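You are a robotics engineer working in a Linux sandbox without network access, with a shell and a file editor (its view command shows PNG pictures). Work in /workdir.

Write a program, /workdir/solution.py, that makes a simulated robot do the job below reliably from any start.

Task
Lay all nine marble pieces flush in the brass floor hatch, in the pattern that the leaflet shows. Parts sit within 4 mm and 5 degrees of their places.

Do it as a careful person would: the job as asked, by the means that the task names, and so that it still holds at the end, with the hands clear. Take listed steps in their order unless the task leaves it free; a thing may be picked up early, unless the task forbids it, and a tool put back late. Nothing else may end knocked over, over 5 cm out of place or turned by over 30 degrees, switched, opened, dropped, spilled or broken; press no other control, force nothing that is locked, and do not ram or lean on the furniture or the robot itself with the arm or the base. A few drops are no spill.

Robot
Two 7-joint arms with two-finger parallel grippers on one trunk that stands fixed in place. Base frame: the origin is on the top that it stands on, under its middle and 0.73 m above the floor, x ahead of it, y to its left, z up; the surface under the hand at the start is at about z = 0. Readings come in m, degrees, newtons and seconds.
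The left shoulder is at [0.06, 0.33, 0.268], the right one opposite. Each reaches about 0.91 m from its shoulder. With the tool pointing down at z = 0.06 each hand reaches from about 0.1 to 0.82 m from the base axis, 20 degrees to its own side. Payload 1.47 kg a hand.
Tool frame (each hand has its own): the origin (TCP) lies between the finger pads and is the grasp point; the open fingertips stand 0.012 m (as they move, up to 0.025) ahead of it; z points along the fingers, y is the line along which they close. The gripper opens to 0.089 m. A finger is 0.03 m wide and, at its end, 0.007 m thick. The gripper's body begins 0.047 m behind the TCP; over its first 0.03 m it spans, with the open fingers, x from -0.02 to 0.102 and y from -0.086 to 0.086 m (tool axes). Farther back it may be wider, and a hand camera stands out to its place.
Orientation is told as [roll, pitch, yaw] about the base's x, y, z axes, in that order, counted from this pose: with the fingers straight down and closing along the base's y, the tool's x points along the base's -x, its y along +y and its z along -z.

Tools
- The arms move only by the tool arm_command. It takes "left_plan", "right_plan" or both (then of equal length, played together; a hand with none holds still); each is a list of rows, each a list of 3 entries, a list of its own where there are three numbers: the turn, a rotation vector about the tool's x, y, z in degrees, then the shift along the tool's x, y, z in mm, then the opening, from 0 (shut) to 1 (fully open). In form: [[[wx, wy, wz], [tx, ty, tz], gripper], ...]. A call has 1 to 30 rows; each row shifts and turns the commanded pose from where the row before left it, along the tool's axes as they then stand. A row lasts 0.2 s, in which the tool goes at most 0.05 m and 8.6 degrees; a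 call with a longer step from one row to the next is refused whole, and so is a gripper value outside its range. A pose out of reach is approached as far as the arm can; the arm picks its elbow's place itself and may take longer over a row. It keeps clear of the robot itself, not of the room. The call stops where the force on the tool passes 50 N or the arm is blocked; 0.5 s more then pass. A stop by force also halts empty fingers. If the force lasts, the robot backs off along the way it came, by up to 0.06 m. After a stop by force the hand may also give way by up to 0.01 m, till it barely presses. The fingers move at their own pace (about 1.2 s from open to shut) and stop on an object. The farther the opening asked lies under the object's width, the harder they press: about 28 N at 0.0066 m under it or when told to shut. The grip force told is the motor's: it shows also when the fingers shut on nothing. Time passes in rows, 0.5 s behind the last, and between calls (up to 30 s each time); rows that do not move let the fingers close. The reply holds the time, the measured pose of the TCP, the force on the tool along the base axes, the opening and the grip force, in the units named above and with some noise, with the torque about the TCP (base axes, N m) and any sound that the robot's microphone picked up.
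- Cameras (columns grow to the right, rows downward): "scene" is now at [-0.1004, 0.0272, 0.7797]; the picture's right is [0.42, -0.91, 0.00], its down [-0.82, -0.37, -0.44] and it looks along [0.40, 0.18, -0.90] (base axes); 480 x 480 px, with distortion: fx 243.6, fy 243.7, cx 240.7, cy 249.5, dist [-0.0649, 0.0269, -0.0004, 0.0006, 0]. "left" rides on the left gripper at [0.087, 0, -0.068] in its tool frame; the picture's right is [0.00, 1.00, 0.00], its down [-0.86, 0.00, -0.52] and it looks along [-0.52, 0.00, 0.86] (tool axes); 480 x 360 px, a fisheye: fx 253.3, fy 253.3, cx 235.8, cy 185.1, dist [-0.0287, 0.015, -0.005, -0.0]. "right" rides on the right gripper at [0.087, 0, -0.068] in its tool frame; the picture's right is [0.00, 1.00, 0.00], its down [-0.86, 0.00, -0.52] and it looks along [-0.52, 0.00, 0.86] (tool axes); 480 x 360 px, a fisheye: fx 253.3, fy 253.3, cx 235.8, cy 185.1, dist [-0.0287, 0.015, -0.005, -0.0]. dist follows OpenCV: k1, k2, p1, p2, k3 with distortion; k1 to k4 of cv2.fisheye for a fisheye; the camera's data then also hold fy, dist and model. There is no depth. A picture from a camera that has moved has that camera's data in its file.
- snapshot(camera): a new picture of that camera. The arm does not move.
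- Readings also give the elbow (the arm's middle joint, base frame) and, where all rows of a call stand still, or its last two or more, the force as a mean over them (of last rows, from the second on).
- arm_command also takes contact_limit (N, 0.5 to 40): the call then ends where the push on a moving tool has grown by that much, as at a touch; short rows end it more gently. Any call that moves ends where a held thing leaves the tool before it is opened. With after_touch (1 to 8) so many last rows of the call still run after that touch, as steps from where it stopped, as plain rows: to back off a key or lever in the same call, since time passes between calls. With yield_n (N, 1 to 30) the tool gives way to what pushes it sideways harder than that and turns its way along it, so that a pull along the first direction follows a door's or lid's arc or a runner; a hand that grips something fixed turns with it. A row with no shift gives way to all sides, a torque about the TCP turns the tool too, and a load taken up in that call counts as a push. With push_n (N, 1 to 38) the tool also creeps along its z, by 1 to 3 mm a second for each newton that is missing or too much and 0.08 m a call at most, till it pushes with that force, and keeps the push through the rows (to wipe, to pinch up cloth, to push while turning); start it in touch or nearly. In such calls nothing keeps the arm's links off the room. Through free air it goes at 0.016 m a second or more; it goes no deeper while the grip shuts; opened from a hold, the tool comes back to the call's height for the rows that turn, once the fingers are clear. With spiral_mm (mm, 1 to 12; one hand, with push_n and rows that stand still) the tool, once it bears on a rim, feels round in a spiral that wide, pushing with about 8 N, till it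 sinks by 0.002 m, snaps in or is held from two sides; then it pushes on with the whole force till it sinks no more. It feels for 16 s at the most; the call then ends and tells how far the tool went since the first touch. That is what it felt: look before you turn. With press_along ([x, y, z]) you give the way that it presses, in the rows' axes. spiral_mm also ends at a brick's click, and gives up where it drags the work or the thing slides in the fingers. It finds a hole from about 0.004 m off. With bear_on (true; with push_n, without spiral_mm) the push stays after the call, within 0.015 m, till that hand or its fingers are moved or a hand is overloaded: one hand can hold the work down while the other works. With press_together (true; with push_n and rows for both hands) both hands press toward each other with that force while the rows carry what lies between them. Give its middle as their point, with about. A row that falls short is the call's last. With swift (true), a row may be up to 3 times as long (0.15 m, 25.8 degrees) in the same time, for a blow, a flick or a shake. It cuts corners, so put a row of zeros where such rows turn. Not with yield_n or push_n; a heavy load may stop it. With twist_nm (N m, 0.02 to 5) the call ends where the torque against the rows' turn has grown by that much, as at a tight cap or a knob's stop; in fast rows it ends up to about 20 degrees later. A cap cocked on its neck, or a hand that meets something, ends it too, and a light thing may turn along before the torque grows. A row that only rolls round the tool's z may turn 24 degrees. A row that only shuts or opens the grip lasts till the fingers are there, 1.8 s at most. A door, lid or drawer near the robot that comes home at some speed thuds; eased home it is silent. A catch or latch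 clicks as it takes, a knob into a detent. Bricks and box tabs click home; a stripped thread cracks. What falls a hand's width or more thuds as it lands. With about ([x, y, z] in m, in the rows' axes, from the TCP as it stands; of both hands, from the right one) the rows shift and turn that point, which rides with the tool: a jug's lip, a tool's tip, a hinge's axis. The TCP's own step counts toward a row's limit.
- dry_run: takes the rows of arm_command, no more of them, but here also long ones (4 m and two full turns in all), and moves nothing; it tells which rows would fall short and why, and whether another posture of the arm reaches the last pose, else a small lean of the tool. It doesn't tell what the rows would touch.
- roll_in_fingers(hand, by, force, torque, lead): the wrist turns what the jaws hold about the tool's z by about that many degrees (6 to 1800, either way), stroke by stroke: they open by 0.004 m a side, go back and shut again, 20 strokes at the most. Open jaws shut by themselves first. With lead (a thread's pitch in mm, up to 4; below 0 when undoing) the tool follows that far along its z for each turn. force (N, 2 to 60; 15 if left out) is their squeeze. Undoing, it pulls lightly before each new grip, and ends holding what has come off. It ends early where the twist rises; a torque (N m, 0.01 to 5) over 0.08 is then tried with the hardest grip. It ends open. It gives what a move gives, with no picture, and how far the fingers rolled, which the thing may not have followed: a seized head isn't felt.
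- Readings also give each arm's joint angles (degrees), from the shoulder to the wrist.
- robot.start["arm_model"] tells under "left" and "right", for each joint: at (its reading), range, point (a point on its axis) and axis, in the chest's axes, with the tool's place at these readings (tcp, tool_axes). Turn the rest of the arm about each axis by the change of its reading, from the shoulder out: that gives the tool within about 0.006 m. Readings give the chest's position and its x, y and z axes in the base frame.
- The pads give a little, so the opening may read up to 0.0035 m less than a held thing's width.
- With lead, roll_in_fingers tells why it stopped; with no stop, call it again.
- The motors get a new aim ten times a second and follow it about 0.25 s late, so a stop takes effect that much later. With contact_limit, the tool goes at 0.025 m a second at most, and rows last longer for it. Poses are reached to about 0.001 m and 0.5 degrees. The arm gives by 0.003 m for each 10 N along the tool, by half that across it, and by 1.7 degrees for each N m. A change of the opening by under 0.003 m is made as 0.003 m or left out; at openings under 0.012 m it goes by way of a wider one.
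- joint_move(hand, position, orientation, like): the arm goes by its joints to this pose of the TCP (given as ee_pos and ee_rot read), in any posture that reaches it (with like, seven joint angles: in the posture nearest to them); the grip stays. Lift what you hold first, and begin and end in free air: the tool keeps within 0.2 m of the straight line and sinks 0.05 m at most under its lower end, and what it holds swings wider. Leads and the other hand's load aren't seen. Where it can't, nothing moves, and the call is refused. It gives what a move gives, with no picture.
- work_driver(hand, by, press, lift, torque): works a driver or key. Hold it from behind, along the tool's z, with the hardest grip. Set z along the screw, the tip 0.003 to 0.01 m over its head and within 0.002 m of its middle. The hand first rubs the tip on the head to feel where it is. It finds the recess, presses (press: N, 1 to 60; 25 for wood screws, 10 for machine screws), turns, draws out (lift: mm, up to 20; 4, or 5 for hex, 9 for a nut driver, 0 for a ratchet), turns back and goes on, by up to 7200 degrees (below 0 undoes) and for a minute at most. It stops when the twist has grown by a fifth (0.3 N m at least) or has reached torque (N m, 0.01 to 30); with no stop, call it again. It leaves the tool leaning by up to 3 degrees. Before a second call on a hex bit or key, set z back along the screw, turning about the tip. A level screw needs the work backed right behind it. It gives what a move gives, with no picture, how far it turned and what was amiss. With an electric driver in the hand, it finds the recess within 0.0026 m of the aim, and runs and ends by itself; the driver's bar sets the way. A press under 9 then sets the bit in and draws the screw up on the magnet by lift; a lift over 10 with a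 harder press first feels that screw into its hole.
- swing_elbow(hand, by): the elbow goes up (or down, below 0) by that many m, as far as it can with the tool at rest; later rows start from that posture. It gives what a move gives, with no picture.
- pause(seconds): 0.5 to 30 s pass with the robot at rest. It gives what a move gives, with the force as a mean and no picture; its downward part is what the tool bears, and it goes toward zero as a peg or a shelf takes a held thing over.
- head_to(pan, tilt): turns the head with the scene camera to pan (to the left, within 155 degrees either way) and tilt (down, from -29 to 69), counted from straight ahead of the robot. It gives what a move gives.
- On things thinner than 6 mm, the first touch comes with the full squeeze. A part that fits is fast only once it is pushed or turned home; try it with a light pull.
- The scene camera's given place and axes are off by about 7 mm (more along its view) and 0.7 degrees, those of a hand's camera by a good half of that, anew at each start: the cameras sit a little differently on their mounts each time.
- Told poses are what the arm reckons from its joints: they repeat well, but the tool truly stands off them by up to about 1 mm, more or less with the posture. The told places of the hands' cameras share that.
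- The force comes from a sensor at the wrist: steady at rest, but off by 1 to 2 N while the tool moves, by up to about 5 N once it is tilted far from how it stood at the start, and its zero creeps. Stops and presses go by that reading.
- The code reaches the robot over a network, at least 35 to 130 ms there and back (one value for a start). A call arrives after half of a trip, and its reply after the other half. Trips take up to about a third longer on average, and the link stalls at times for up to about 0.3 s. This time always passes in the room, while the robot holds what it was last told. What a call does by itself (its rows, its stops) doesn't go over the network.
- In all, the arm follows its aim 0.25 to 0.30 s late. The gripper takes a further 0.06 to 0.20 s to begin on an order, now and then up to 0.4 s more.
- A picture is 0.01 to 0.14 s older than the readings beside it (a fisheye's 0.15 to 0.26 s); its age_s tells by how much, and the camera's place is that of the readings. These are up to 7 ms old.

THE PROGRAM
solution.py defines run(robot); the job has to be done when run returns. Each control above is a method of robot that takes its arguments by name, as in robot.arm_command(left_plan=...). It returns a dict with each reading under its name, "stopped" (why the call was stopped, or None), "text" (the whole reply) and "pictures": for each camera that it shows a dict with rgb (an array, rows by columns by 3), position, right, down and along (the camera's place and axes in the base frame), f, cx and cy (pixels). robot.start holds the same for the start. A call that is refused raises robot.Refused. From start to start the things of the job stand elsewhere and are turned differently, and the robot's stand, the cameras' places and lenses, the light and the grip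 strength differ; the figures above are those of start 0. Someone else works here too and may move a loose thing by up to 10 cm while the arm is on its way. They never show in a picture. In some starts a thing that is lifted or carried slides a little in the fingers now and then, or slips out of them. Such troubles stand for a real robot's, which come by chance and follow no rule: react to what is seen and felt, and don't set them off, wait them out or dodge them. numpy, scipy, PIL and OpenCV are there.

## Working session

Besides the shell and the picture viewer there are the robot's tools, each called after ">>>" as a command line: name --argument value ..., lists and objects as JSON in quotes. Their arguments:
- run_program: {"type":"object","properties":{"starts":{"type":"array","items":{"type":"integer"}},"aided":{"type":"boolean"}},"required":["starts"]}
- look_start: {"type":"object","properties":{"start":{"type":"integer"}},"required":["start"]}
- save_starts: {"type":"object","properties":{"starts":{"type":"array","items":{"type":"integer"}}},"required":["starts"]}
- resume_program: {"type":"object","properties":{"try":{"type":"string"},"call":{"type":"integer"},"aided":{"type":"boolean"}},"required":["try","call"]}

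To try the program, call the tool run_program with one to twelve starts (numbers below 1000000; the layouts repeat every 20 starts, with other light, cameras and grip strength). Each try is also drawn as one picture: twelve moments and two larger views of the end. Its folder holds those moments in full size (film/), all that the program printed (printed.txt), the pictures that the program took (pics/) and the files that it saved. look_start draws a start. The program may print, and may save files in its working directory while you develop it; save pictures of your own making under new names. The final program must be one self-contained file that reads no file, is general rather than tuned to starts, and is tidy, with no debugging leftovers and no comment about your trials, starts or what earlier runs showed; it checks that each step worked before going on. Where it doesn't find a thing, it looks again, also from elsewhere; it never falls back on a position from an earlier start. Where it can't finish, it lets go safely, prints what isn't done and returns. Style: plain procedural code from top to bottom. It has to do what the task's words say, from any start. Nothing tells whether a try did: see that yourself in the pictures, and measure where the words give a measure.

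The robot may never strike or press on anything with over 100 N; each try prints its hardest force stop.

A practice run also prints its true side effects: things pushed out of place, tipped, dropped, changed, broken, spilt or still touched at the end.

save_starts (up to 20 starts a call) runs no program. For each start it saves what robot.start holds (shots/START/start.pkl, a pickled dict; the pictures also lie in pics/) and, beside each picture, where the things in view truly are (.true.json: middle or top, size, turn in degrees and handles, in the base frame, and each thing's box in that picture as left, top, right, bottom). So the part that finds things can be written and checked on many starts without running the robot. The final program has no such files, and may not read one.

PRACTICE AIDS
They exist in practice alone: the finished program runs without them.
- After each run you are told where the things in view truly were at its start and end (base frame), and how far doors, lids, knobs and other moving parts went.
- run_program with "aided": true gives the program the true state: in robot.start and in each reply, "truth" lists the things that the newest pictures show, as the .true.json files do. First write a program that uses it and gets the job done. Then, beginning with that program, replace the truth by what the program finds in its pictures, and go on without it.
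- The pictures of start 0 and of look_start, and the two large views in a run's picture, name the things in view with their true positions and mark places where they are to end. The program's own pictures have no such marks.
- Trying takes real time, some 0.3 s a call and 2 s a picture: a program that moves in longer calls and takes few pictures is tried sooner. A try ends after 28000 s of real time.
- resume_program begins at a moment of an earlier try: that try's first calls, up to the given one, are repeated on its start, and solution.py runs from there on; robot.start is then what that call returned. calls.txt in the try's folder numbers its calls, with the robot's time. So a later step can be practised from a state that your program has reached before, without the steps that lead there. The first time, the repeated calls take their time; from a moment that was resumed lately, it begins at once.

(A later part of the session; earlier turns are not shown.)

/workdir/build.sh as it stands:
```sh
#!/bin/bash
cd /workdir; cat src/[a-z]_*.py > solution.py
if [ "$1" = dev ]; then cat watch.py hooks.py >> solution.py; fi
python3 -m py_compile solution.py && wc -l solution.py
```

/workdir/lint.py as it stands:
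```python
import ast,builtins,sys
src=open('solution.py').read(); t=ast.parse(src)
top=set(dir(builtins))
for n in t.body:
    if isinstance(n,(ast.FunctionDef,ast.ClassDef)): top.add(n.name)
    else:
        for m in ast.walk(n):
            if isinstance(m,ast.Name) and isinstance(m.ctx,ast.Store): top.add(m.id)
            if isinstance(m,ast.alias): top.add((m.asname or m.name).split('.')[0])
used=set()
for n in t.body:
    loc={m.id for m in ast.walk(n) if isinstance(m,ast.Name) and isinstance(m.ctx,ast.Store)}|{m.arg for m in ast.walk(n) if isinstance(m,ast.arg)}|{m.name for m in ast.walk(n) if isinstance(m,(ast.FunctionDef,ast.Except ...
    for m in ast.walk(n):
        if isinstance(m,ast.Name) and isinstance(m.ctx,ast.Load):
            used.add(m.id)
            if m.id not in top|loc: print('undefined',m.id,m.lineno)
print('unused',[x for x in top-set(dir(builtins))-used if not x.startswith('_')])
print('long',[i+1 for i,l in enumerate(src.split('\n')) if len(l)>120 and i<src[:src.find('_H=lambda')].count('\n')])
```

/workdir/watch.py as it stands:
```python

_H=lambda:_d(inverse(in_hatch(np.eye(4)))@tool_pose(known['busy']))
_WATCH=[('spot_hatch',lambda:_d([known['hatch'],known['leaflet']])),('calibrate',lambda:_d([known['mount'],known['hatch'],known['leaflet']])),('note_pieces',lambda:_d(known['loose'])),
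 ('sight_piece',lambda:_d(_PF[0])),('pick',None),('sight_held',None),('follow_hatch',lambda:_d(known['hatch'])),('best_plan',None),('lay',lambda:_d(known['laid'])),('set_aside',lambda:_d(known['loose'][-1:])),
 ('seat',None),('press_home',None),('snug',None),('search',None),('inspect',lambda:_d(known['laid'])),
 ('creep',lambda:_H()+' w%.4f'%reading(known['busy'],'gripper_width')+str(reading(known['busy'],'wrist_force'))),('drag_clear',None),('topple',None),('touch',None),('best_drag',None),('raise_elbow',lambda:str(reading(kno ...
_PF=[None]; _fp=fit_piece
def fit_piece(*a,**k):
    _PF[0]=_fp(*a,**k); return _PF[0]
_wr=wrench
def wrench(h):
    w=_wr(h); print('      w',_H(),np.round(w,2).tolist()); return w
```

>>> run_program --starts '[63,67,70,44,61,58]' --aided true

```text
start 63: the program ran to its end; ended at 2174 s after 1471 calls; force stops 0; side effects: none; picture: runs/024_start63/film.png
truly, at the start (base frame, m): floor hatch middle [0.339, 0.179, 0.011], turned -86.0 degrees; amber border strip middle [0.224, 0.418, 0.016], turned -76.0 degrees; white marble tile middle [0.283, 0.041, 0.016], turned -142.0 degrees; amber border strip middle [0.287, 0.38, 0.016], turned 90.0 degrees; black marble tile middle [0.346, -0.155, 0.016], turned 17.0 degrees; amber border strip middle [0.343, 0.38, 0.016], turned -90.0 degrees; white marble tile middle [0.414, -0.005, 0.014], turned 93.0 degrees; amber border strip middle [0.399, 0.38, 0.016], turned -90.0 degrees; black marble tile middle [0.134, -0.136, 0.008], turned 49.0 degrees; amber diamond middle [0.305, -0.055, 0.016], turned -90.0 degrees; leaflet middle [0.579, 0.173, 0.133], turned -85.0 degrees; blue parts board middle [0.305, -0.055, 0.004], turned -90.0 degrees; blue parts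 board middle [0.315, 0.38, 0.004], turned -90.0 degrees
truly, at the end (base frame, m): floor hatch middle [0.339, 0.179, 0.011], turned -86.0 degrees; amber border strip middle [0.195, 0.12, 0.008], turned -90.0 degrees; white marble tile middle [0.283, 0.041, 0.016], turned -142.0 degrees; amber border strip middle [0.343, 0.23, 0.018], turned -169.0 degrees; black marble tile middle [0.346, -0.155, 0.016], turned 17.0 degrees; amber border strip middle [0.338, 0.083, 0.008], turned 4.0 degrees; white marble tile middle [0.414, -0.005, 0.014], turned 93.0 degrees; amber border strip middle [0.269, 0.374, 0.016], turned 99.0 degrees; black marble tile middle [0.134, -0.136, 0.008], turned 49.0 degrees; amber diamond middle [0.305, -0.055, 0.016], turned -90.0 degrees; yellow napkin middle [0.287, 0.792, 0.023], its own corners [[0.274, 0.802, 0.007], [0.323, 0.727, 0.005], [0.292, 0.756, 0.046], [0.3, 0.844, 0.005]], 15% lying open; blue parts board middle [0.315, 0.38, 0.004], turned -90.0 degrees; white linen tub middle [0.3, 0.795, 0.015], turned -90.0 degrees

start 67: the program ran to its end; ended at 3300 s after 2222 calls; force stops 0; side effects: none; picture: runs/024_start67/film.png
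truly, at the start (base frame, m): floor hatch middle [0.3, 0.165, 0.011], turned -90.0 degrees; amber border strip middle [0.23, 0.366, 0.016], turned -90.0 degrees; white marble tile middle [0.27, 0.031, 0.016], turned 177.0 degrees; amber border strip middle [0.286, 0.367, 0.016], turned 90.0 degrees; black marble tile middle [0.393, -0.11, 0.016], turned 141.0 degrees; amber border strip middle [0.335, 0.468, 0.015], turned 88.0 degrees; white marble tile middle [0.367, 0.027, 0.016], turned 134.0 degrees; amber border strip middle [0.398, 0.367, 0.016], turned -90.0 degrees; black marble tile middle [0.189, -0.114, 0.013], turned -178.0 degrees; amber diamond middle [0.306, -0.053, 0.016], turned -91.0 degrees; leaflet middle [0.569, 0.115, 0.133], turned -86.0 degrees; blue parts board middle [0.314, 0.367, 0.004], turned -90.0 degrees; blue parts board middle [0.306, -0.053, 0.004], turned -91.0 degrees
truly, at the end (base frame, m): floor hatch middle [0.3, 0.165, 0.011], turned -90.0 degrees; amber border strip middle [0.189, 0.152, 0.008], turned -89.0 degrees; white marble tile middle [0.269, 0.022, 0.016], turned -178.0 degrees; amber border strip middle [0.363, 0.166, 0.014], turned 90.0 degrees; black marble tile middle [0.393, -0.11, 0.016], turned 141.0 degrees; amber border strip middle [0.278, 0.059, 0.008], turned 179.0 degrees; white marble tile middle [0.368, 0.027, 0.016], turned 133.0 degrees; amber border strip middle [0.297, 0.115, 0.018], turned -17.0 degrees; black marble tile middle [0.189, -0.114, 0.013], turned -178.0 degrees; amber diamond middle [0.306, -0.053, 0.016], turned -91.0 degrees; yellow napkin middle [0.287, 0.792, 0.023], its own corners [[0.274, 0.802, 0.007], [0.323, 0.727, 0.005], [0.292, 0.756, 0.046], [0.3, 0.844, 0.005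]], 15% lying open; white linen tub middle [0.3, 0.795, 0.015], turned -90.0 degrees; blue parts board middle [0.314, 0.367, 0.004], turned -90.0 degrees

start 70: the program ran to its end; ended at 1849 s after 1222 calls; force stops 0; side effects: none; picture: runs/024_start70/film.png
truly, at the start (base frame, m): floor hatch middle [0.359, 0.173, 0.011], turned 90.0 degrees; amber border strip middle [0.222, 0.428, 0.016], turned 69.0 degrees; white marble tile middle [0.291, 0.028, 0.016], turned -150.0 degrees; amber border strip middle [0.281, 0.393, 0.016], turned 87.0 degrees; black marble tile middle [0.405, -0.114, 0.016], turned 105.0 degrees; amber border strip middle [0.361, 0.386, 0.016], turned -97.0 degrees; white marble tile middle [0.394, 0.002, 0.016], turned 71.0 degrees; amber border strip middle [0.417, 0.473, 0.016], turned 88.0 degrees; black marble tile middle [0.108, -0.171, 0.008], turned 126.0 degrees; amber diamond middle [0.305, -0.055, 0.016], turned -90.0 degrees; leaflet middle [0.578, 0.232, 0.133], turned -86.0 degrees; blue parts board middle [0.305, -0.055, 0.004], turned -90.0 degrees; blue parts board middle [0.309, 0.391, 0.004], turned -93.0 degrees
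truly, at the end (base frame, m): floor hatch middle [0.359, 0.173, 0.011], turned 90.0 degrees; amber border strip middle [0.296, 0.173, 0.014], turned -90.0 degrees; white marble tile middle [0.291, 0.028, 0.016], turned -150.0 degrees; amber border strip middle [0.337, 0.282, 0.008], turned 177.0 degrees; black marble tile middle [0.405, -0.114, 0.016], turned 105.0 degrees; amber border strip middle [0.36, 0.11, 0.014], turned -180.0 degrees; white marble tile middle [0.394, 0.002, 0.016], turned 71.0 degrees; amber border strip middle [0.422, 0.174, 0.014], turned 90.0 degrees; black marble tile middle [0.108, -0.171, 0.008], turned 126.0 degrees; amber diamond middle [0.305, -0.055, 0.016], turned -90.0 degrees; yellow napkin middle [0.287, 0.792, 0.023], its own corners [[0.274, 0.802, 0.007], [0.323, 0.727, 0.005], [0.292, 0.756, 0.046], [0.3, 0.844, 0.005]], 15% lying open; blue parts board middle [0.309, 0.391, 0.004], turned -93.0 degrees; white linen tub middle [0.3, 0.795, 0.015], turned -90.0 degrees

start 44: the program ran to its end; ended at 2757 s after 1841 calls; force stops 0; side effects: none; picture: runs/024_start44/film.png
truly, at the start (base frame, m): floor hatch middle [0.3, 0.215, 0.011], turned -90.0 degrees; amber border strip middle [0.22, 0.458, 0.016], turned -96.0 degrees; white marble tile middle [0.238, 0.022, 0.016], turned 26.0 degrees; amber border strip middle [0.276, 0.452, 0.016], turned 84.0 degrees; black marble tile middle [0.348, -0.095, 0.016], turned -179.0 degrees; amber border strip middle [0.404, 0.519, 0.016], turned 20.0 degrees; white marble tile middle [0.377, -0.008, 0.016], turned -36.0 degrees; amber border strip middle [0.428, 0.378, 0.008], turned 76.0 degrees; black marble tile middle [0.222, -0.116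, 0.013], turned 150.0 degrees; amber diamond middle [0.311, -0.008, 0.016], turned -96.0 degrees; leaflet middle [0.603, 0.173, 0.133], turned -93.0 degrees; blue parts board middle [0.311, -0.008, 0.004], turned -96.0 degrees; blue parts board middle [0.303, 0.449, 0.004], turned -96.0 degrees
truly, at the end (base frame, m): floor hatch middle [0.3, 0.215, 0.011], turned -90.0 degrees; amber border strip middle [0.291, 0.121, 0.012], turned -4.0 degrees; white marble tile middle [0.273, 0.24, 0.014], turned 90.0 degrees; amber border strip middle [0.305, 0.102, 0.012], turned 175.0 degrees; black marble tile middle [0.275, 0.189, 0.014], turned 180.0 degrees; amber border strip middle [0.3, 0.278, 0.014], turned 180.0 degrees; white marble tile middle [0.327, 0.19, 0.014], turned -90.0 degrees; amber border strip middle [0.299, 0.152, 0.014], turned 0.0 degrees; black marble tile middle [0.326, 0.241, 0.014], turned 0.0 degrees; amber diamond middle [0.3, 0.216, 0.014], turned 43.0 degrees; blue parts board middle [0.304, 0.448, 0.004], turned -96.0 degrees; yellow napkin middle [0.287, 0.842, 0.023], its own corners [[0.274, 0.852, 0.007], [0.323, 0.777, 0.005], [0.292, 0.806, 0.046], [0.3, 0.894, 0.005]], 15% lying open; white linen tub middle [0.3, 0.845, 0.015], turned -90.0 degrees

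start 61: the program ran to its end; ended at 3239 s after 2160 calls; force stops 0; side effects: none; picture: runs/024_start61/film.png
truly, at the start (base frame, m): floor hatch middle [0.302, 0.162, 0.011], turned 176.0 degrees; amber border strip middle [0.23, 0.367, 0.016], turned -90.0 degrees; white marble tile middle [0.222, 0.013, 0.016], turned 115.0 degrees; amber border strip middle [0.286, 0.367, 0.016], turned 90.0 degrees; black marble tile middle [0.34, -0.109, 0.016], turned 135.0 degrees; amber border strip middle [0.342, 0.366, 0.016], turned -90.0 degrees; white marble tile middle [0.389, -0.013, 0.016], turned -71.0 degrees; amber border strip middle [0.398, 0.366, 0.016], turned -90.0 degrees; black marble tile middle [0.191, -0.139, 0.013], turned -99.0 degrees; amber diamond middle [0.282, -0.019, 0.016], turned 169.0 degrees; leaflet middle [0.568, 0.114, 0.133], turned -87.0 degrees; blue parts board middle [0.31, -0.044, 0.004], turned -91.0 degrees; blue parts board middle [0.314, 0.366, 0.004], turned -90.0 degrees
truly, at the end (base frame, m): floor hatch middle [0.302, 0.161, 0.011], turned 177.0 degrees; amber border strip middle [0.307, 0.222, 0.014], turned 177.0 degrees; white marble tile middle [0.222, 0.013, 0.016], turned 115.0 degrees; amber border strip middle [0.323, 0.253, 0.008], turned 176.0 degrees; black marble tile middle [0.34, -0.109, 0.016], turned 135.0 degrees; amber border strip middle [0.241, 0.164, 0.014], turned -91.0 degrees; white marble tile middle [0.389, -0.013, 0.016], turned -71.0 degrees; amber border strip middle [0.365, 0.156, 0.014], turned -94.0 degrees; black marble tile middle [0.191, -0.139, 0.013], turned -99.0 degrees; amber diamond middle [0.282, -0.019, 0.016], turned 169.0 degrees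; yellow napkin middle [0.287, 0.792, 0.023], its own corners [[0.274, 0.802, 0.007], [0.323, 0.727, 0.005], [0.292, 0.756, 0.046], [0.3, 0.844, 0.005]], 15% lying open; white linen tub middle [0.3, 0.795, 0.015], turned -90.0 degrees; blue parts board middle [0.315, 0.368, 0.004], turned -90.0 degrees

start 58: the program ran to its end; ended at 2820 s after 2016 calls; force stops 1, the hardest at 50 N; side effects: none; picture: runs/024_start58/film.png
truly, at the start (base frame, m): floor hatch middle [0.309, 0.133, 0.011], turned -94.0 degrees; amber border strip middle [0.231, 0.33, 0.016], turned -90.0 degrees; white marble tile middle [0.275, -0.017, 0.016], turned 41.0 degrees; amber border strip middle [0.287, 0.33, 0.016], turned 90.0 degrees; black marble tile middle [0.396, -0.205, 0.016], turned 37.0 degrees; amber border strip middle [0.343, 0.33, 0.016], turned -90.0 degrees; white marble tile middle [0.394, -0.014, 0.016], turned -99.0 degrees; amber border strip middle [0.42, 0.315, 0.016], turned -68.0 degrees; black marble tile middle [0.243, -0.2, 0.016], turned 113.0 degrees; amber diamond middle [0.305, -0.105, 0.016], turned -90.0 degrees; leaflet middle [0.598, 0.1, 0.133], turned -89.0 degrees; blue parts board middle [0.305, -0.105, 0.004], turned -90.0 degrees; blue parts board middle [0.315, 0.33, 0.004], turned -90.0 degrees
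truly, at the end (base frame, m): floor hatch middle [0.308, 0.14, 0.011], turned -95.0 degrees; amber border strip middle [0.315, 0.203, 0.014], turned 175.0 degrees; white marble tile middle [0.285, 0.168, 0.014], turned 85.0 degrees; amber border strip middle [0.304, 0.077, 0.014], turned 175.0 degrees; black marble tile middle [0.28, 0.116, 0.014], turned 175.0 degrees; amber border strip middle [0.371, 0.135, 0.014], turned -95.0 degrees; white marble tile middle [0.332, 0.112, 0.014], turned -95.0 degrees; amber border strip middle [0.245, 0.145, 0.014], turned -95.0 degrees; black marble tile middle [0.263, 0.041, 0.022], turned 20.0 degrees; amber diamond middle [0.305, -0.105, 0.016], turned -90.0 degrees; yellow napkin middle [0.292, 0.743, 0.023], its own corners [[0.279, 0.753, 0.007], [0.323, 0.67, 0.005], [0.299, 0.709, 0.046], [0.305, 0.796, 0.005]], 15% lying open; white linen tub middle [0.305, 0.746, 0.015], turned -89.0 degrees; blue parts board middle [0.316, 0.33, 0.004], turned -90.0 degrees
```

```bash
cd /workdir && for s in 63 70; do echo "=== $s"; W=400 ./p 024 $s | grep -E "DROP|TRUTH|best_plan|topple|drag_clear|touch |search|note_pieces|Traceback|Error|lay \(|pick .*None" | sed -E 's/\((white|black|diamond), \[[^]]*\]\),? ?//g' | awk '/DROP/{d=1} d' | cut -c1-170 | head -48; done
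```

```text
=== 63
DROP strip -90 7.5
#104 lay (left, strip, [-1.1 0.0 24.1|y0.0 r0.0 p-0.1], 0) -> None (1)
   #107 TRUTH [('strip', (0.337, 0.073, 0.012), -4.0, 90)]
#110 note_pieces ((view107, view110), arr) -> None ((strip, [226.0 417.1 15.5|y-76.4]), (strip, [399.9 380.8 16.9|y-90.1]), (strip, [338.0 72.8 11.5|y175.7 r90.0 p-0.0]))
#110 search (strip) -> None 
#113 touch (strip, [338.0 72.8 11.5|y175.7 r90.0 p-0.0]) -> left 
#117 topple (7) -> None 
   #120 TRUTH [('strip', (0.277, 0.174, 0.014), -86.0, 0), ('strip', (0.338, 0.083, 0.008), 4.0, 0)]
#123 note_pieces ((view120, view123), arr) -> None ((strip, [226.0 417.1 15.5|y-76.4]), (strip, [399.9 380.8 16.9|y-90.1]), (strip, [339.2 82.7 8.5|y3.8]))
#123 search (strip) -> None 
#123 best_plan ((5, 6, 7), (0)) -> (5, left, [0.0 0.0 23.9|y0.0], 0) 
DROP strip -90 -5.5
#142 lay (left, strip, [-0.7 0.0 24.3|y0.0 r0.0 p-0.1], 0) -> None (1)
   #145 TRUTH [('strip', (0.33, 0.11, 0.028), -168.0, 34)]
#148 note_pieces ((view145, view148), arr) -> None ((strip, [399.9 380.8 16.9|y-90.1]), (strip, [339.2 82.7 8.5|y3.8]))
#154 note_pieces ((view151, view154), arr) -> None ((strip, [399.9 380.8 16.9|y-90.1]), (strip, [339.2 82.7 8.5|y3.8]))
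#169 note_pieces ((view160, view163, view169)) -> None ((strip, [399.9 380.8 16.9|y-90.1]), (strip, [339.2 82.7 8.5|y3.8]), (strip, [280.4 182.2 27.6|y-85.8]))
#169 search (strip) -> None 
#169 best_plan ((7), (0)) -> (7, left, [0.0 0.0 23.9|y0.0], 0) 
#180 pick (left, 7, [0.0 0.0 23.9|y0.0]) -> None 
#180 best_plan ((7), (0)) -> None 
#189 touch (strip, [278.2 173.7 14.8|y-86.0]) -> right 
#192 drag_clear (7) -> None 
   #195 TRUTH [('strip', (0.342, 0.111, 0.028), -148.0, 19), ('strip', (0.31, 0.176, 0.014), -95.0, 0)]
#198 note_pieces ((view195, view198), arr) -> None ((strip, [399.9 380.8 16.9|y-90.1]), (strip, [339.2 82.7 8.5|y3.8]), (strip, [310.2 174.8 13.9|y-95.1]))
#198 search (strip) -> None 
#198 best_plan ((7), (0)) -> (7, left, [-45.0 0.0 23.9|y0.0], 0) 
DROP strip 90 -2.5
#220 lay (left, strip, [-44.9 0.0 24.2|y0.0 r0.0 p-0.1], 0) -> None (1)
   #223 TRUTH [('strip', (0.342, 0.232, 0.018), -171.0, 90)]
#226 note_pieces ((view223, view226), arr) -> None ((strip, [399.9 380.8 16.9|y-90.1]), (strip, [339.2 82.7 8.5|y3.8]), (strip, [343.9 110.4 27.5|y-147.8 r16.4 p-8.8]))
#226 search (strip) -> None 
#226 best_plan ((7), (0)) -> (7, left, [0.0 0.0 23.9|y0.0], 0) 
   #240 TRUTH [('strip', (0.388, 0.183, 0.05), 94.0, 1)]
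#253 lay (left, strip, [0.8 0.0 23.5|y0.0 r0.0 p-0.3], 0) -> None (1)
#253 best_plan ((5, 6, 7), (0)) -> (7, left, [0.0 0.0 23.9|y180.0], 0) 
   #256 TRUTH [('strip', (0.209, 0.181, 0.008), 95.0, 0)]
DROP strip 180 2.8
#268 lay (left, strip, [1.0 0.0 24.0|y180.0 r0.0 p-0.4], 0) -> None (1)
   #271 TRUTH [('strip', (0.213, 0.175, 0.008), -78.0, 180)]
#274 note_pieces ((view271, view274), arr) -> None ((strip, [399.9 380.8 16.9|y-90.1]), (strip, [339.2 82.7 8.5|y3.8]), (strip, [214.7 174.0 7.0|y102.5]))
#274 search (strip) -> None 
#274 best_plan ((5, 6, 7), (0)) -> (7, left, [0.0 0.0 23.9|y180.0], 0) 
   #289 TRUTH [('strip', (0.388, 0.183, 0.05), -86.0, 180)]
#302 lay (left, strip, [-0.1 0.0 23.7|y180.0 r0.0 p-0.1], 0) -> None (1)
#302 best_plan ((5, 6, 7), (0)) -> (7, left, [-30.0 0.0 23.9|y0.0], 0) 
   #305 TRUTH [('strip', (0.209, 0.179, 0.008), -85.0, 180)]
   #316 TRUTH [('strip', (0.389, 0.181, 0.05), -86.0, 180)]
=== 70
DROP strip 180 2.5
#70 lay (left, strip, [-0.3 0.0 24.3|y0.0 r0.0 p-0.1], 1) -> None ()
   #73 TRUTH [('strip', (0.238, 0.176, 0.008), -89.0, 180)]
#76 note_pieces ((view73, view76), arr) -> None ((strip, [223.5 429.9 16.5|y68.7]), (strip, [361.7 387.4 16.1|y-96.8]), (strip, [418.5 474.4 13.3|y87.3]), (strip, [238.7 
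#76 search (strip) -> None 
#76 best_plan ((5, 6, 7, 8), (0, 1)) -> (8, left, [0.0 0.0 23.9|y0.0], 1) 
DROP strip 90 6.0
#90 lay (left, strip, [-0.1 0.0 23.3|y0.0], 1) -> None ()
   #93 TRUTH [('strip', (0.337, 0.282, 0.008), 177.0, 0)]
#96 note_pieces ((view93, view96), arr) -> None ((strip, [223.5 429.9 16.5|y68.7]), (strip, [361.7 387.4 16.1|y-96.8]), (strip, [418.5 474.4 13.3|y87.3]), (strip, [338.0 
#96 search (strip) -> None 
#96 best_plan ((5, 6, 7, 8), (0, 1)) -> (6, left, [0.0 0.0 23.9|y0.0], 1) 
DROP strip 90 -4.4
#111 lay (left, strip, [-0.2 0.0 22.8|y0.0 r0.0 p0.3], 1) -> None ()
   #114 TRUTH [('strip', (0.359, 0.205, 0.014), -177.0, 180)]
#117 note_pieces ((view114, view117), arr) -> None ((strip, [223.5 429.9 16.5|y68.7]), (strip, [418.5 474.4 13.3|y87.3]), (strip, [338.0 282.1 8.8|y176.8]), (strip, [360.
#117 search (strip) -> None 
#117 best_plan ((8), (0, 1)) -> (8, left, [0.0 0.0 23.9|y0.0], 1) 
DROP strip 90 7.9
#131 lay (left, strip, [0.3 0.0 24.0|y0.0], 1) -> None ()
   #134 TRUTH [('strip', (0.358, 0.267, 0.024), 180.0, 163)]
#137 note_pieces ((view134, view137), arr) -> None ((strip, [223.5 429.9 16.5|y68.7]), (strip, [418.5 474.4 13.3|y87.3]), (strip, [338.0 282.1 8.8|y176.8]), (strip, [359.
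#137 search (strip) -> None 
#137 best_plan ((5, 6, 7, 8), (0, 1)) -> (5, left, [0.0 0.0 23.9|y180.0], 1) 
   #155 TRUTH [('strip', (0.312, 0.174, 0.05), -90.0, 0)]
   #157 TRUTH [('strip', (0.299, 0.174, 0.034), -90.0, 0)]
   #159 TRUTH [('strip', (0.299, 0.173, 0.033), -90.0, 1)]
#174 lay (left, strip, [-0.7 0.0 24.7|y180.0 r0.0 p-0.1], 1) -> None (1)
#174 best_plan ((5, 6, 7), (0)) -> (5, left, [0.0 0.0 23.9|y0.0], 0) 
   #177 TRUTH [('strip', (0.296, 0.173, 0.014), -90.0, 0)]
   #188 TRUTH [('strip', (0.408, 0.173, 0.049), 90.0, 0)]
   #190 TRUTH [('strip', (0.42, 0.174, 0.034), 90.0, 0)]
#205 lay (left, strip, [0.3 0.0 23.6|y0.0 r0.0 p0.2], 0) -> None (1, 0)
#205 best_plan ((5, 6), (2, 3)) -> None 
#208 touch (strip, [338.0 282.1 8.8|y176.8]) -> left 
#211 drag_clear (5) -> None 
   #214 TRUTH [('strip', (0.358, 0.266, 0.024), -180.0, 173), ('strip', (0.422, 0.174, 0.014), 90.0, 0)]
#217 note_pieces ((view214, view217), arr) -> None ((strip, [359.1 267.4 22.2|y-0.3 r18.2 p0.1]))
#226 note_pieces ((view223, view226), arr) -> None ((strip, [359.1 267.4 22.2|y-0.3 r18.2 p0.1]))
#238 note_pieces ((view229, view232, view238)) -> None ((strip, [359.1 267.4 22.2|y-0.3 r18.2 p0.1]))
#252 note_pieces ((view246, view249, view252)) -> None ((strip, [359.1 267.4 22.2|y-0.3 r18.2 p0.1]))
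#261 note_pieces ((view255, view258, view261)) -> None ((strip, [359.1 267.4 22.2|y-0.3 r18.2 p0.1]))
#275 note_pieces ((view269, view272, view275)) -> None ((strip, [359.1 267.4 22.2|y-0.3 r18.2 p0.1]))
#284 note_pieces ((view278, view281, view284)) -> None ((strip, [359.1 267.4 22.2|y-0.3 r18.2 p0.1]))
#298 note_pieces ((view292, view295, view298)) -> None ((strip, [359.1 267.4 22.2|y-0.3 r18.2 p0.1]))
#302 note_pieces ((view302)) -> None ((strip, [359.1 267.4 22.2|y-0.3 r18.2 p0.1]))
#302 search (strip) -> None 
#302 best_plan ((5), (2, 3)) -> None 
```

```bash
cd /workdir && W=260 ./p 024 58 | grep -E "arm_command" | grep -v "TOUCH" | cut -c1-240 | head; W=400 ./p 024 58 | grep -E "DROP|TRUTH|best_plan|topple|drag_clear|touch |Traceback|Error|lay \(|pick .*None|set_aside|END" | awk '/DROP/{d=1} d' | cut -c1-150 | awk '{k=$2; if(k=="best_plan" && $0~/-> None/){n++; if(n>4) next} print}' | head -90
```

```text
   #136 arm_command left [0.3202, 0.0731, 0.0458] w 0.0161 F [0.0, 0.2, 3.3] the force on the tool passed its limit at 50 N (the readings are from after the  []
DROP strip 90 6.7
#71 lay (left, strip, [0.1 0.0 23.7|y0.0], 1) -> None ()
   #74 TRUTH [('strip', (0.326, 0.238, 0.016), -9.0, 180)]
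#77 best_plan ((5, 6, 7, 8), (0, 1)) -> (6, left, [0.0 0.0 23.9|y0.0], 1) 
DROP strip -90 -4.0
#92 lay (left, strip, [0.5 0.0 23.1|y0.0], 1) -> None ()
   #95 TRUTH [('strip', (0.319, 0.062, 0.028), 169.0, 37)]
#98 best_plan ((8), (0, 1)) -> (8, left, [-15.0 0.0 23.9|y0.0], 1) 
#110 pick (left, 8, [-15.0 0.0 23.9|y0.0]) -> None 
#110 best_plan ((8), (0, 1)) -> (8, left, [-30.0 0.0 23.9|y180.0], 1) 
   #113 TRUTH [('strip', (0.321, 0.07, 0.027), 169.0, 89)]
#113 pick (left, 8, [-30.0 0.0 23.9|y180.0]) -> None 
#113 best_plan ((8), (0, 1)) -> (8, left, [15.0 0.0 23.9|y0.0], 1) 
#125 pick (left, 8, [15.0 0.0 23.9|y0.0]) -> None 
#125 best_plan ((8), (0, 1)) -> (8, left, [0.0 0.0 23.9|y0.0], 1) 
   #128 TRUTH [('strip', (0.321, 0.069, 0.027), 176.0, 90)]
#138 pick (left, 8, [0.0 0.0 23.9|y0.0]) -> None 
#138 best_plan ((8), (0, 1)) -> (8, left, [15.0 0.0 27.9|y0.0], None) 
   #141 TRUTH [('hatch', (0.308, 0.14, 0.011), -95.0, 0), ('strip', (0.319, 0.074, 0.027), 174.0, 90)]
#143 pick (left, 8, [15.0 0.0 27.9|y0.0]) -> None 
#151 touch (strip, [322.9 73.5 27.3|y-6.0 r90.0 p-0.0]) -> right 
#155 topple (8) -> None 
   #158 TRUTH [('strip', (0.318, 0.099, 0.027), -178.0, 91)]
#167 best_plan ((8), (0, 1)) -> (8, left, [0.0 0.0 23.9|y0.0], 1) 
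#175 pick (left, 8, [0.0 0.0 23.9|y0.0]) -> None 
#179 touch (strip, [318.8 96.8 22.6|y-1.6 r90.0 p-0.0]) -> left 
#183 topple (8) -> None 
   #186 TRUTH [('strip', (0.315, 0.122, 0.027), -177.0, 91)]
#197 touch (strip, [317.6 124.0 20.7|y5.0 r90.0 p-0.0]) -> right 
#201 topple (8) -> None 
   #204 TRUTH [('strip', (0.309, 0.14, 0.018), -173.0, 90)]
#210 touch (strip, [307.8 138.2 9.8|y6.9 r90.0 p-0.0]) -> right 
#214 topple (8) -> None 
   #217 TRUTH [('strip', (0.311, 0.114, 0.014), -173.0, 0)]
#220 best_plan ((8), (0, 1)) -> (8, left, [15.0 0.0 23.9|y0.0], 1) 
DROP strip 180 8.7
#239 lay (left, strip, [14.8 0.0 24.0|y0.0 r0.0 p-0.1], 1) -> None ()
   #242 TRUTH [('strip', (0.187, 0.132, 0.008), 86.0, 180)]
#245 best_plan ((5, 6, 7, 8), (0, 1)) -> (8, left, [0.0 0.0 23.9|y0.0], 1) 
DROP strip 90 2.0
#261 lay (left, strip, [-0.4 0.0 23.3|y0.0 r0.0 p0.2], 1) -> None ()
   #264 TRUTH [('strip', (0.326, 0.238, 0.016), -6.0, 180), ('strip', (0.299, 0.199, 0.029), 171.0, 125)]
#276 best_plan ((8), (0, 1)) -> (8, left, [-15.0 0.0 23.9|y180.0], 1) 
   #290 TRUTH [('strip', (0.26, 0.138, 0.049), 86.0, 173)]
#300 set_aside (left, strip, [14.9 -0.0 23.6|y180.0 r0.0 p-0.3]) -> None ((strip, [180.1 133.9 10.7|y-93.5]))
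#300 lay (left, strip, [14.9 -0.0 23.6|y180.0 r0.0 p-0.3], 1) -> None ()
#300 best_plan ((5, 6, 7, 8), (0, 1)) -> (8, left, [0.0 0.0 23.9|y0.0], 0) 
   #303 TRUTH [('strip', (0.18, 0.135, 0.008), 87.0, 180)]
   #315 TRUTH [('strip', (0.358, 0.132, 0.05), -93.0, 180)]
   #317 TRUTH [('strip', (0.369, 0.136, 0.033), -95.0, 179)]
   #319 TRUTH [('strip', (0.369, 0.135, 0.035), -95.0, 179)]
#334 lay (left, strip, [0.2 0.0 24.1|y0.0 r0.0 p0.1], 0) -> None (0)
#334 best_plan ((5, 6, 7), (1)) -> (5, left, [0.0 0.0 23.9|y0.0], 1) 
   #341 TRUTH [('strip', (0.371, 0.135, 0.014), -95.0, 180)]
   #352 TRUTH [('strip', (0.262, 0.144, 0.049), -95.0, 0)]
   #354 TRUTH [('strip', (0.248, 0.146, 0.034), -95.0, 0)]
#369 lay (left, strip, [0.7 0.0 23.6|y0.0 r0.0 p0.1], 1) -> None (0, 1)
#369 best_plan ((5, 6), (2, 3)) -> (5, left, [0.0 0.0 23.9|y0.0], 2) 
#379 best_plan ((5, 6), (2, 3)) -> (5, left, [0.0 0.0 23.9|y180.0], 2) 
#390 best_plan ((5, 6), (2, 3)) -> (5, left, [30.0 0.0 23.9|y0.0], 2) 
#401 best_plan ((5, 6), (2, 3)) -> (5, left, [-30.0 0.0 23.9|y0.0], 2) 
#411 best_plan ((5, 6), (2, 3)) -> (5, left, [30.0 -0.0 23.9|y180.0], 2) 
#422 best_plan ((5, 6), (2, 3)) -> (5, left, [-30.0 0.0 23.9|y180.0], 3) 
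#432 best_plan ((5, 6), (2, 3)) -> (5, left, [0.0 0.0 23.9|y0.0], 2) 
#442 best_plan ((5, 6), (2, 3)) -> (5, left, [0.0 0.0 23.9|y180.0], 2) 
#452 best_plan ((5, 6), (2, 3)) -> (5, left, [-12.5 0.0 25.1|y180.0 r0.0 p30.0], None) 
#463 best_plan ((5, 6), (2, 3)) -> (5, left, [12.5 0.0 25.1|y0.0 r0.0 p30.0], None) 
#473 best_plan ((5, 6), (2, 3)) -> (5, left, [30.0 0.0 23.9|y0.0], 2) 
#484 best_plan ((5, 6), (2, 3)) -> (5, left, [-30.0 0.0 23.9|y0.0], 2) 
#495 best_plan ((5, 6), (2, 3)) -> (5, left, [-6.5 0.0 24.0|y180.0 r0.0 p15.0], None) 
#506 best_plan ((5, 6), (2, 3)) -> (5, left, [6.5 0.0 24.0|y0.0 r0.0 p15.0], None) 
#517 best_plan ((5, 6), (2, 3)) -> (5, left, [-17.6 0.0 24.2|y180.0 r0.0 p45.0], None) 
   #522 TRUTH [('strip', (0.246, 0.145, 0.014), -95.0, 0)]
#537 set_aside (left, strip, [-4.9 0.0 29.7|y180.0 r0.0 p45.2]) -> None ((strip, [269.4 380.6 16.0|y-90.3]))
#537 best_plan ((5, 6), (2, 3)) -> (6, left, [0.0 0.0 23.9|y0.0], 2) 
#546 best_plan ((5, 6), (2, 3)) -> (6, left, [0.0 0.0 23.9|y180.0], 2) 
#557 best_plan ((5, 6), (2, 3)) -> (6, left, [30.0 0.0 23.9|y0.0], 2) 
   #562 TRUTH [('strip', (0.269, 0.379, 0.016), -91.0, 0)]
#568 pick (left, 6, [30.0 0.0 23.9|y0.0]) -> None 
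#568 best_plan ((5, 6), (2, 3)) -> (6, left, [-30.0 0.0 23.9|y0.0], 2) 
#577 best_plan ((5, 6), (2, 3)) -> (6, left, [30.0 -0.0 23.9|y180.0], 2) 
   #593 TRUTH [('strip', (0.313, 0.191, 0.05), 175.0, 0)]
   #595 TRUTH [('strip', (0.314, 0.204, 0.034), 175.0, 1)]
#610 lay (left, strip, [-29.4 0.0 24.1|y180.0], 2) -> None (0, 1, 2)
#610 best_plan ((5), (3)) -> None 
#613 touch (strip, [327.5 238.6 14.4|y170.8]) -> left 
#616 drag_clear (5) -> None 
   #619 TRUTH [('strip', (0.315, 0.203, 0.014), 175.0, 0), ('strip', (0.329, 0.24, 0.016), -7.0, 180)]
#622 best_plan ((5), (3)) -> None 
#630 touch (strip, [330.6 241.0 14.5|y173.1]) -> right 
```

```bash
cd /workdir && ./build.sh && python3 lint.py; wc -l solution.py; grep -n "truth\|hook\|watch\|stress" solution.py | head; cp solution.py clean_v23.py
```

```text
1534 solution.py
unused ['run']
long []
1534 solution.py
```

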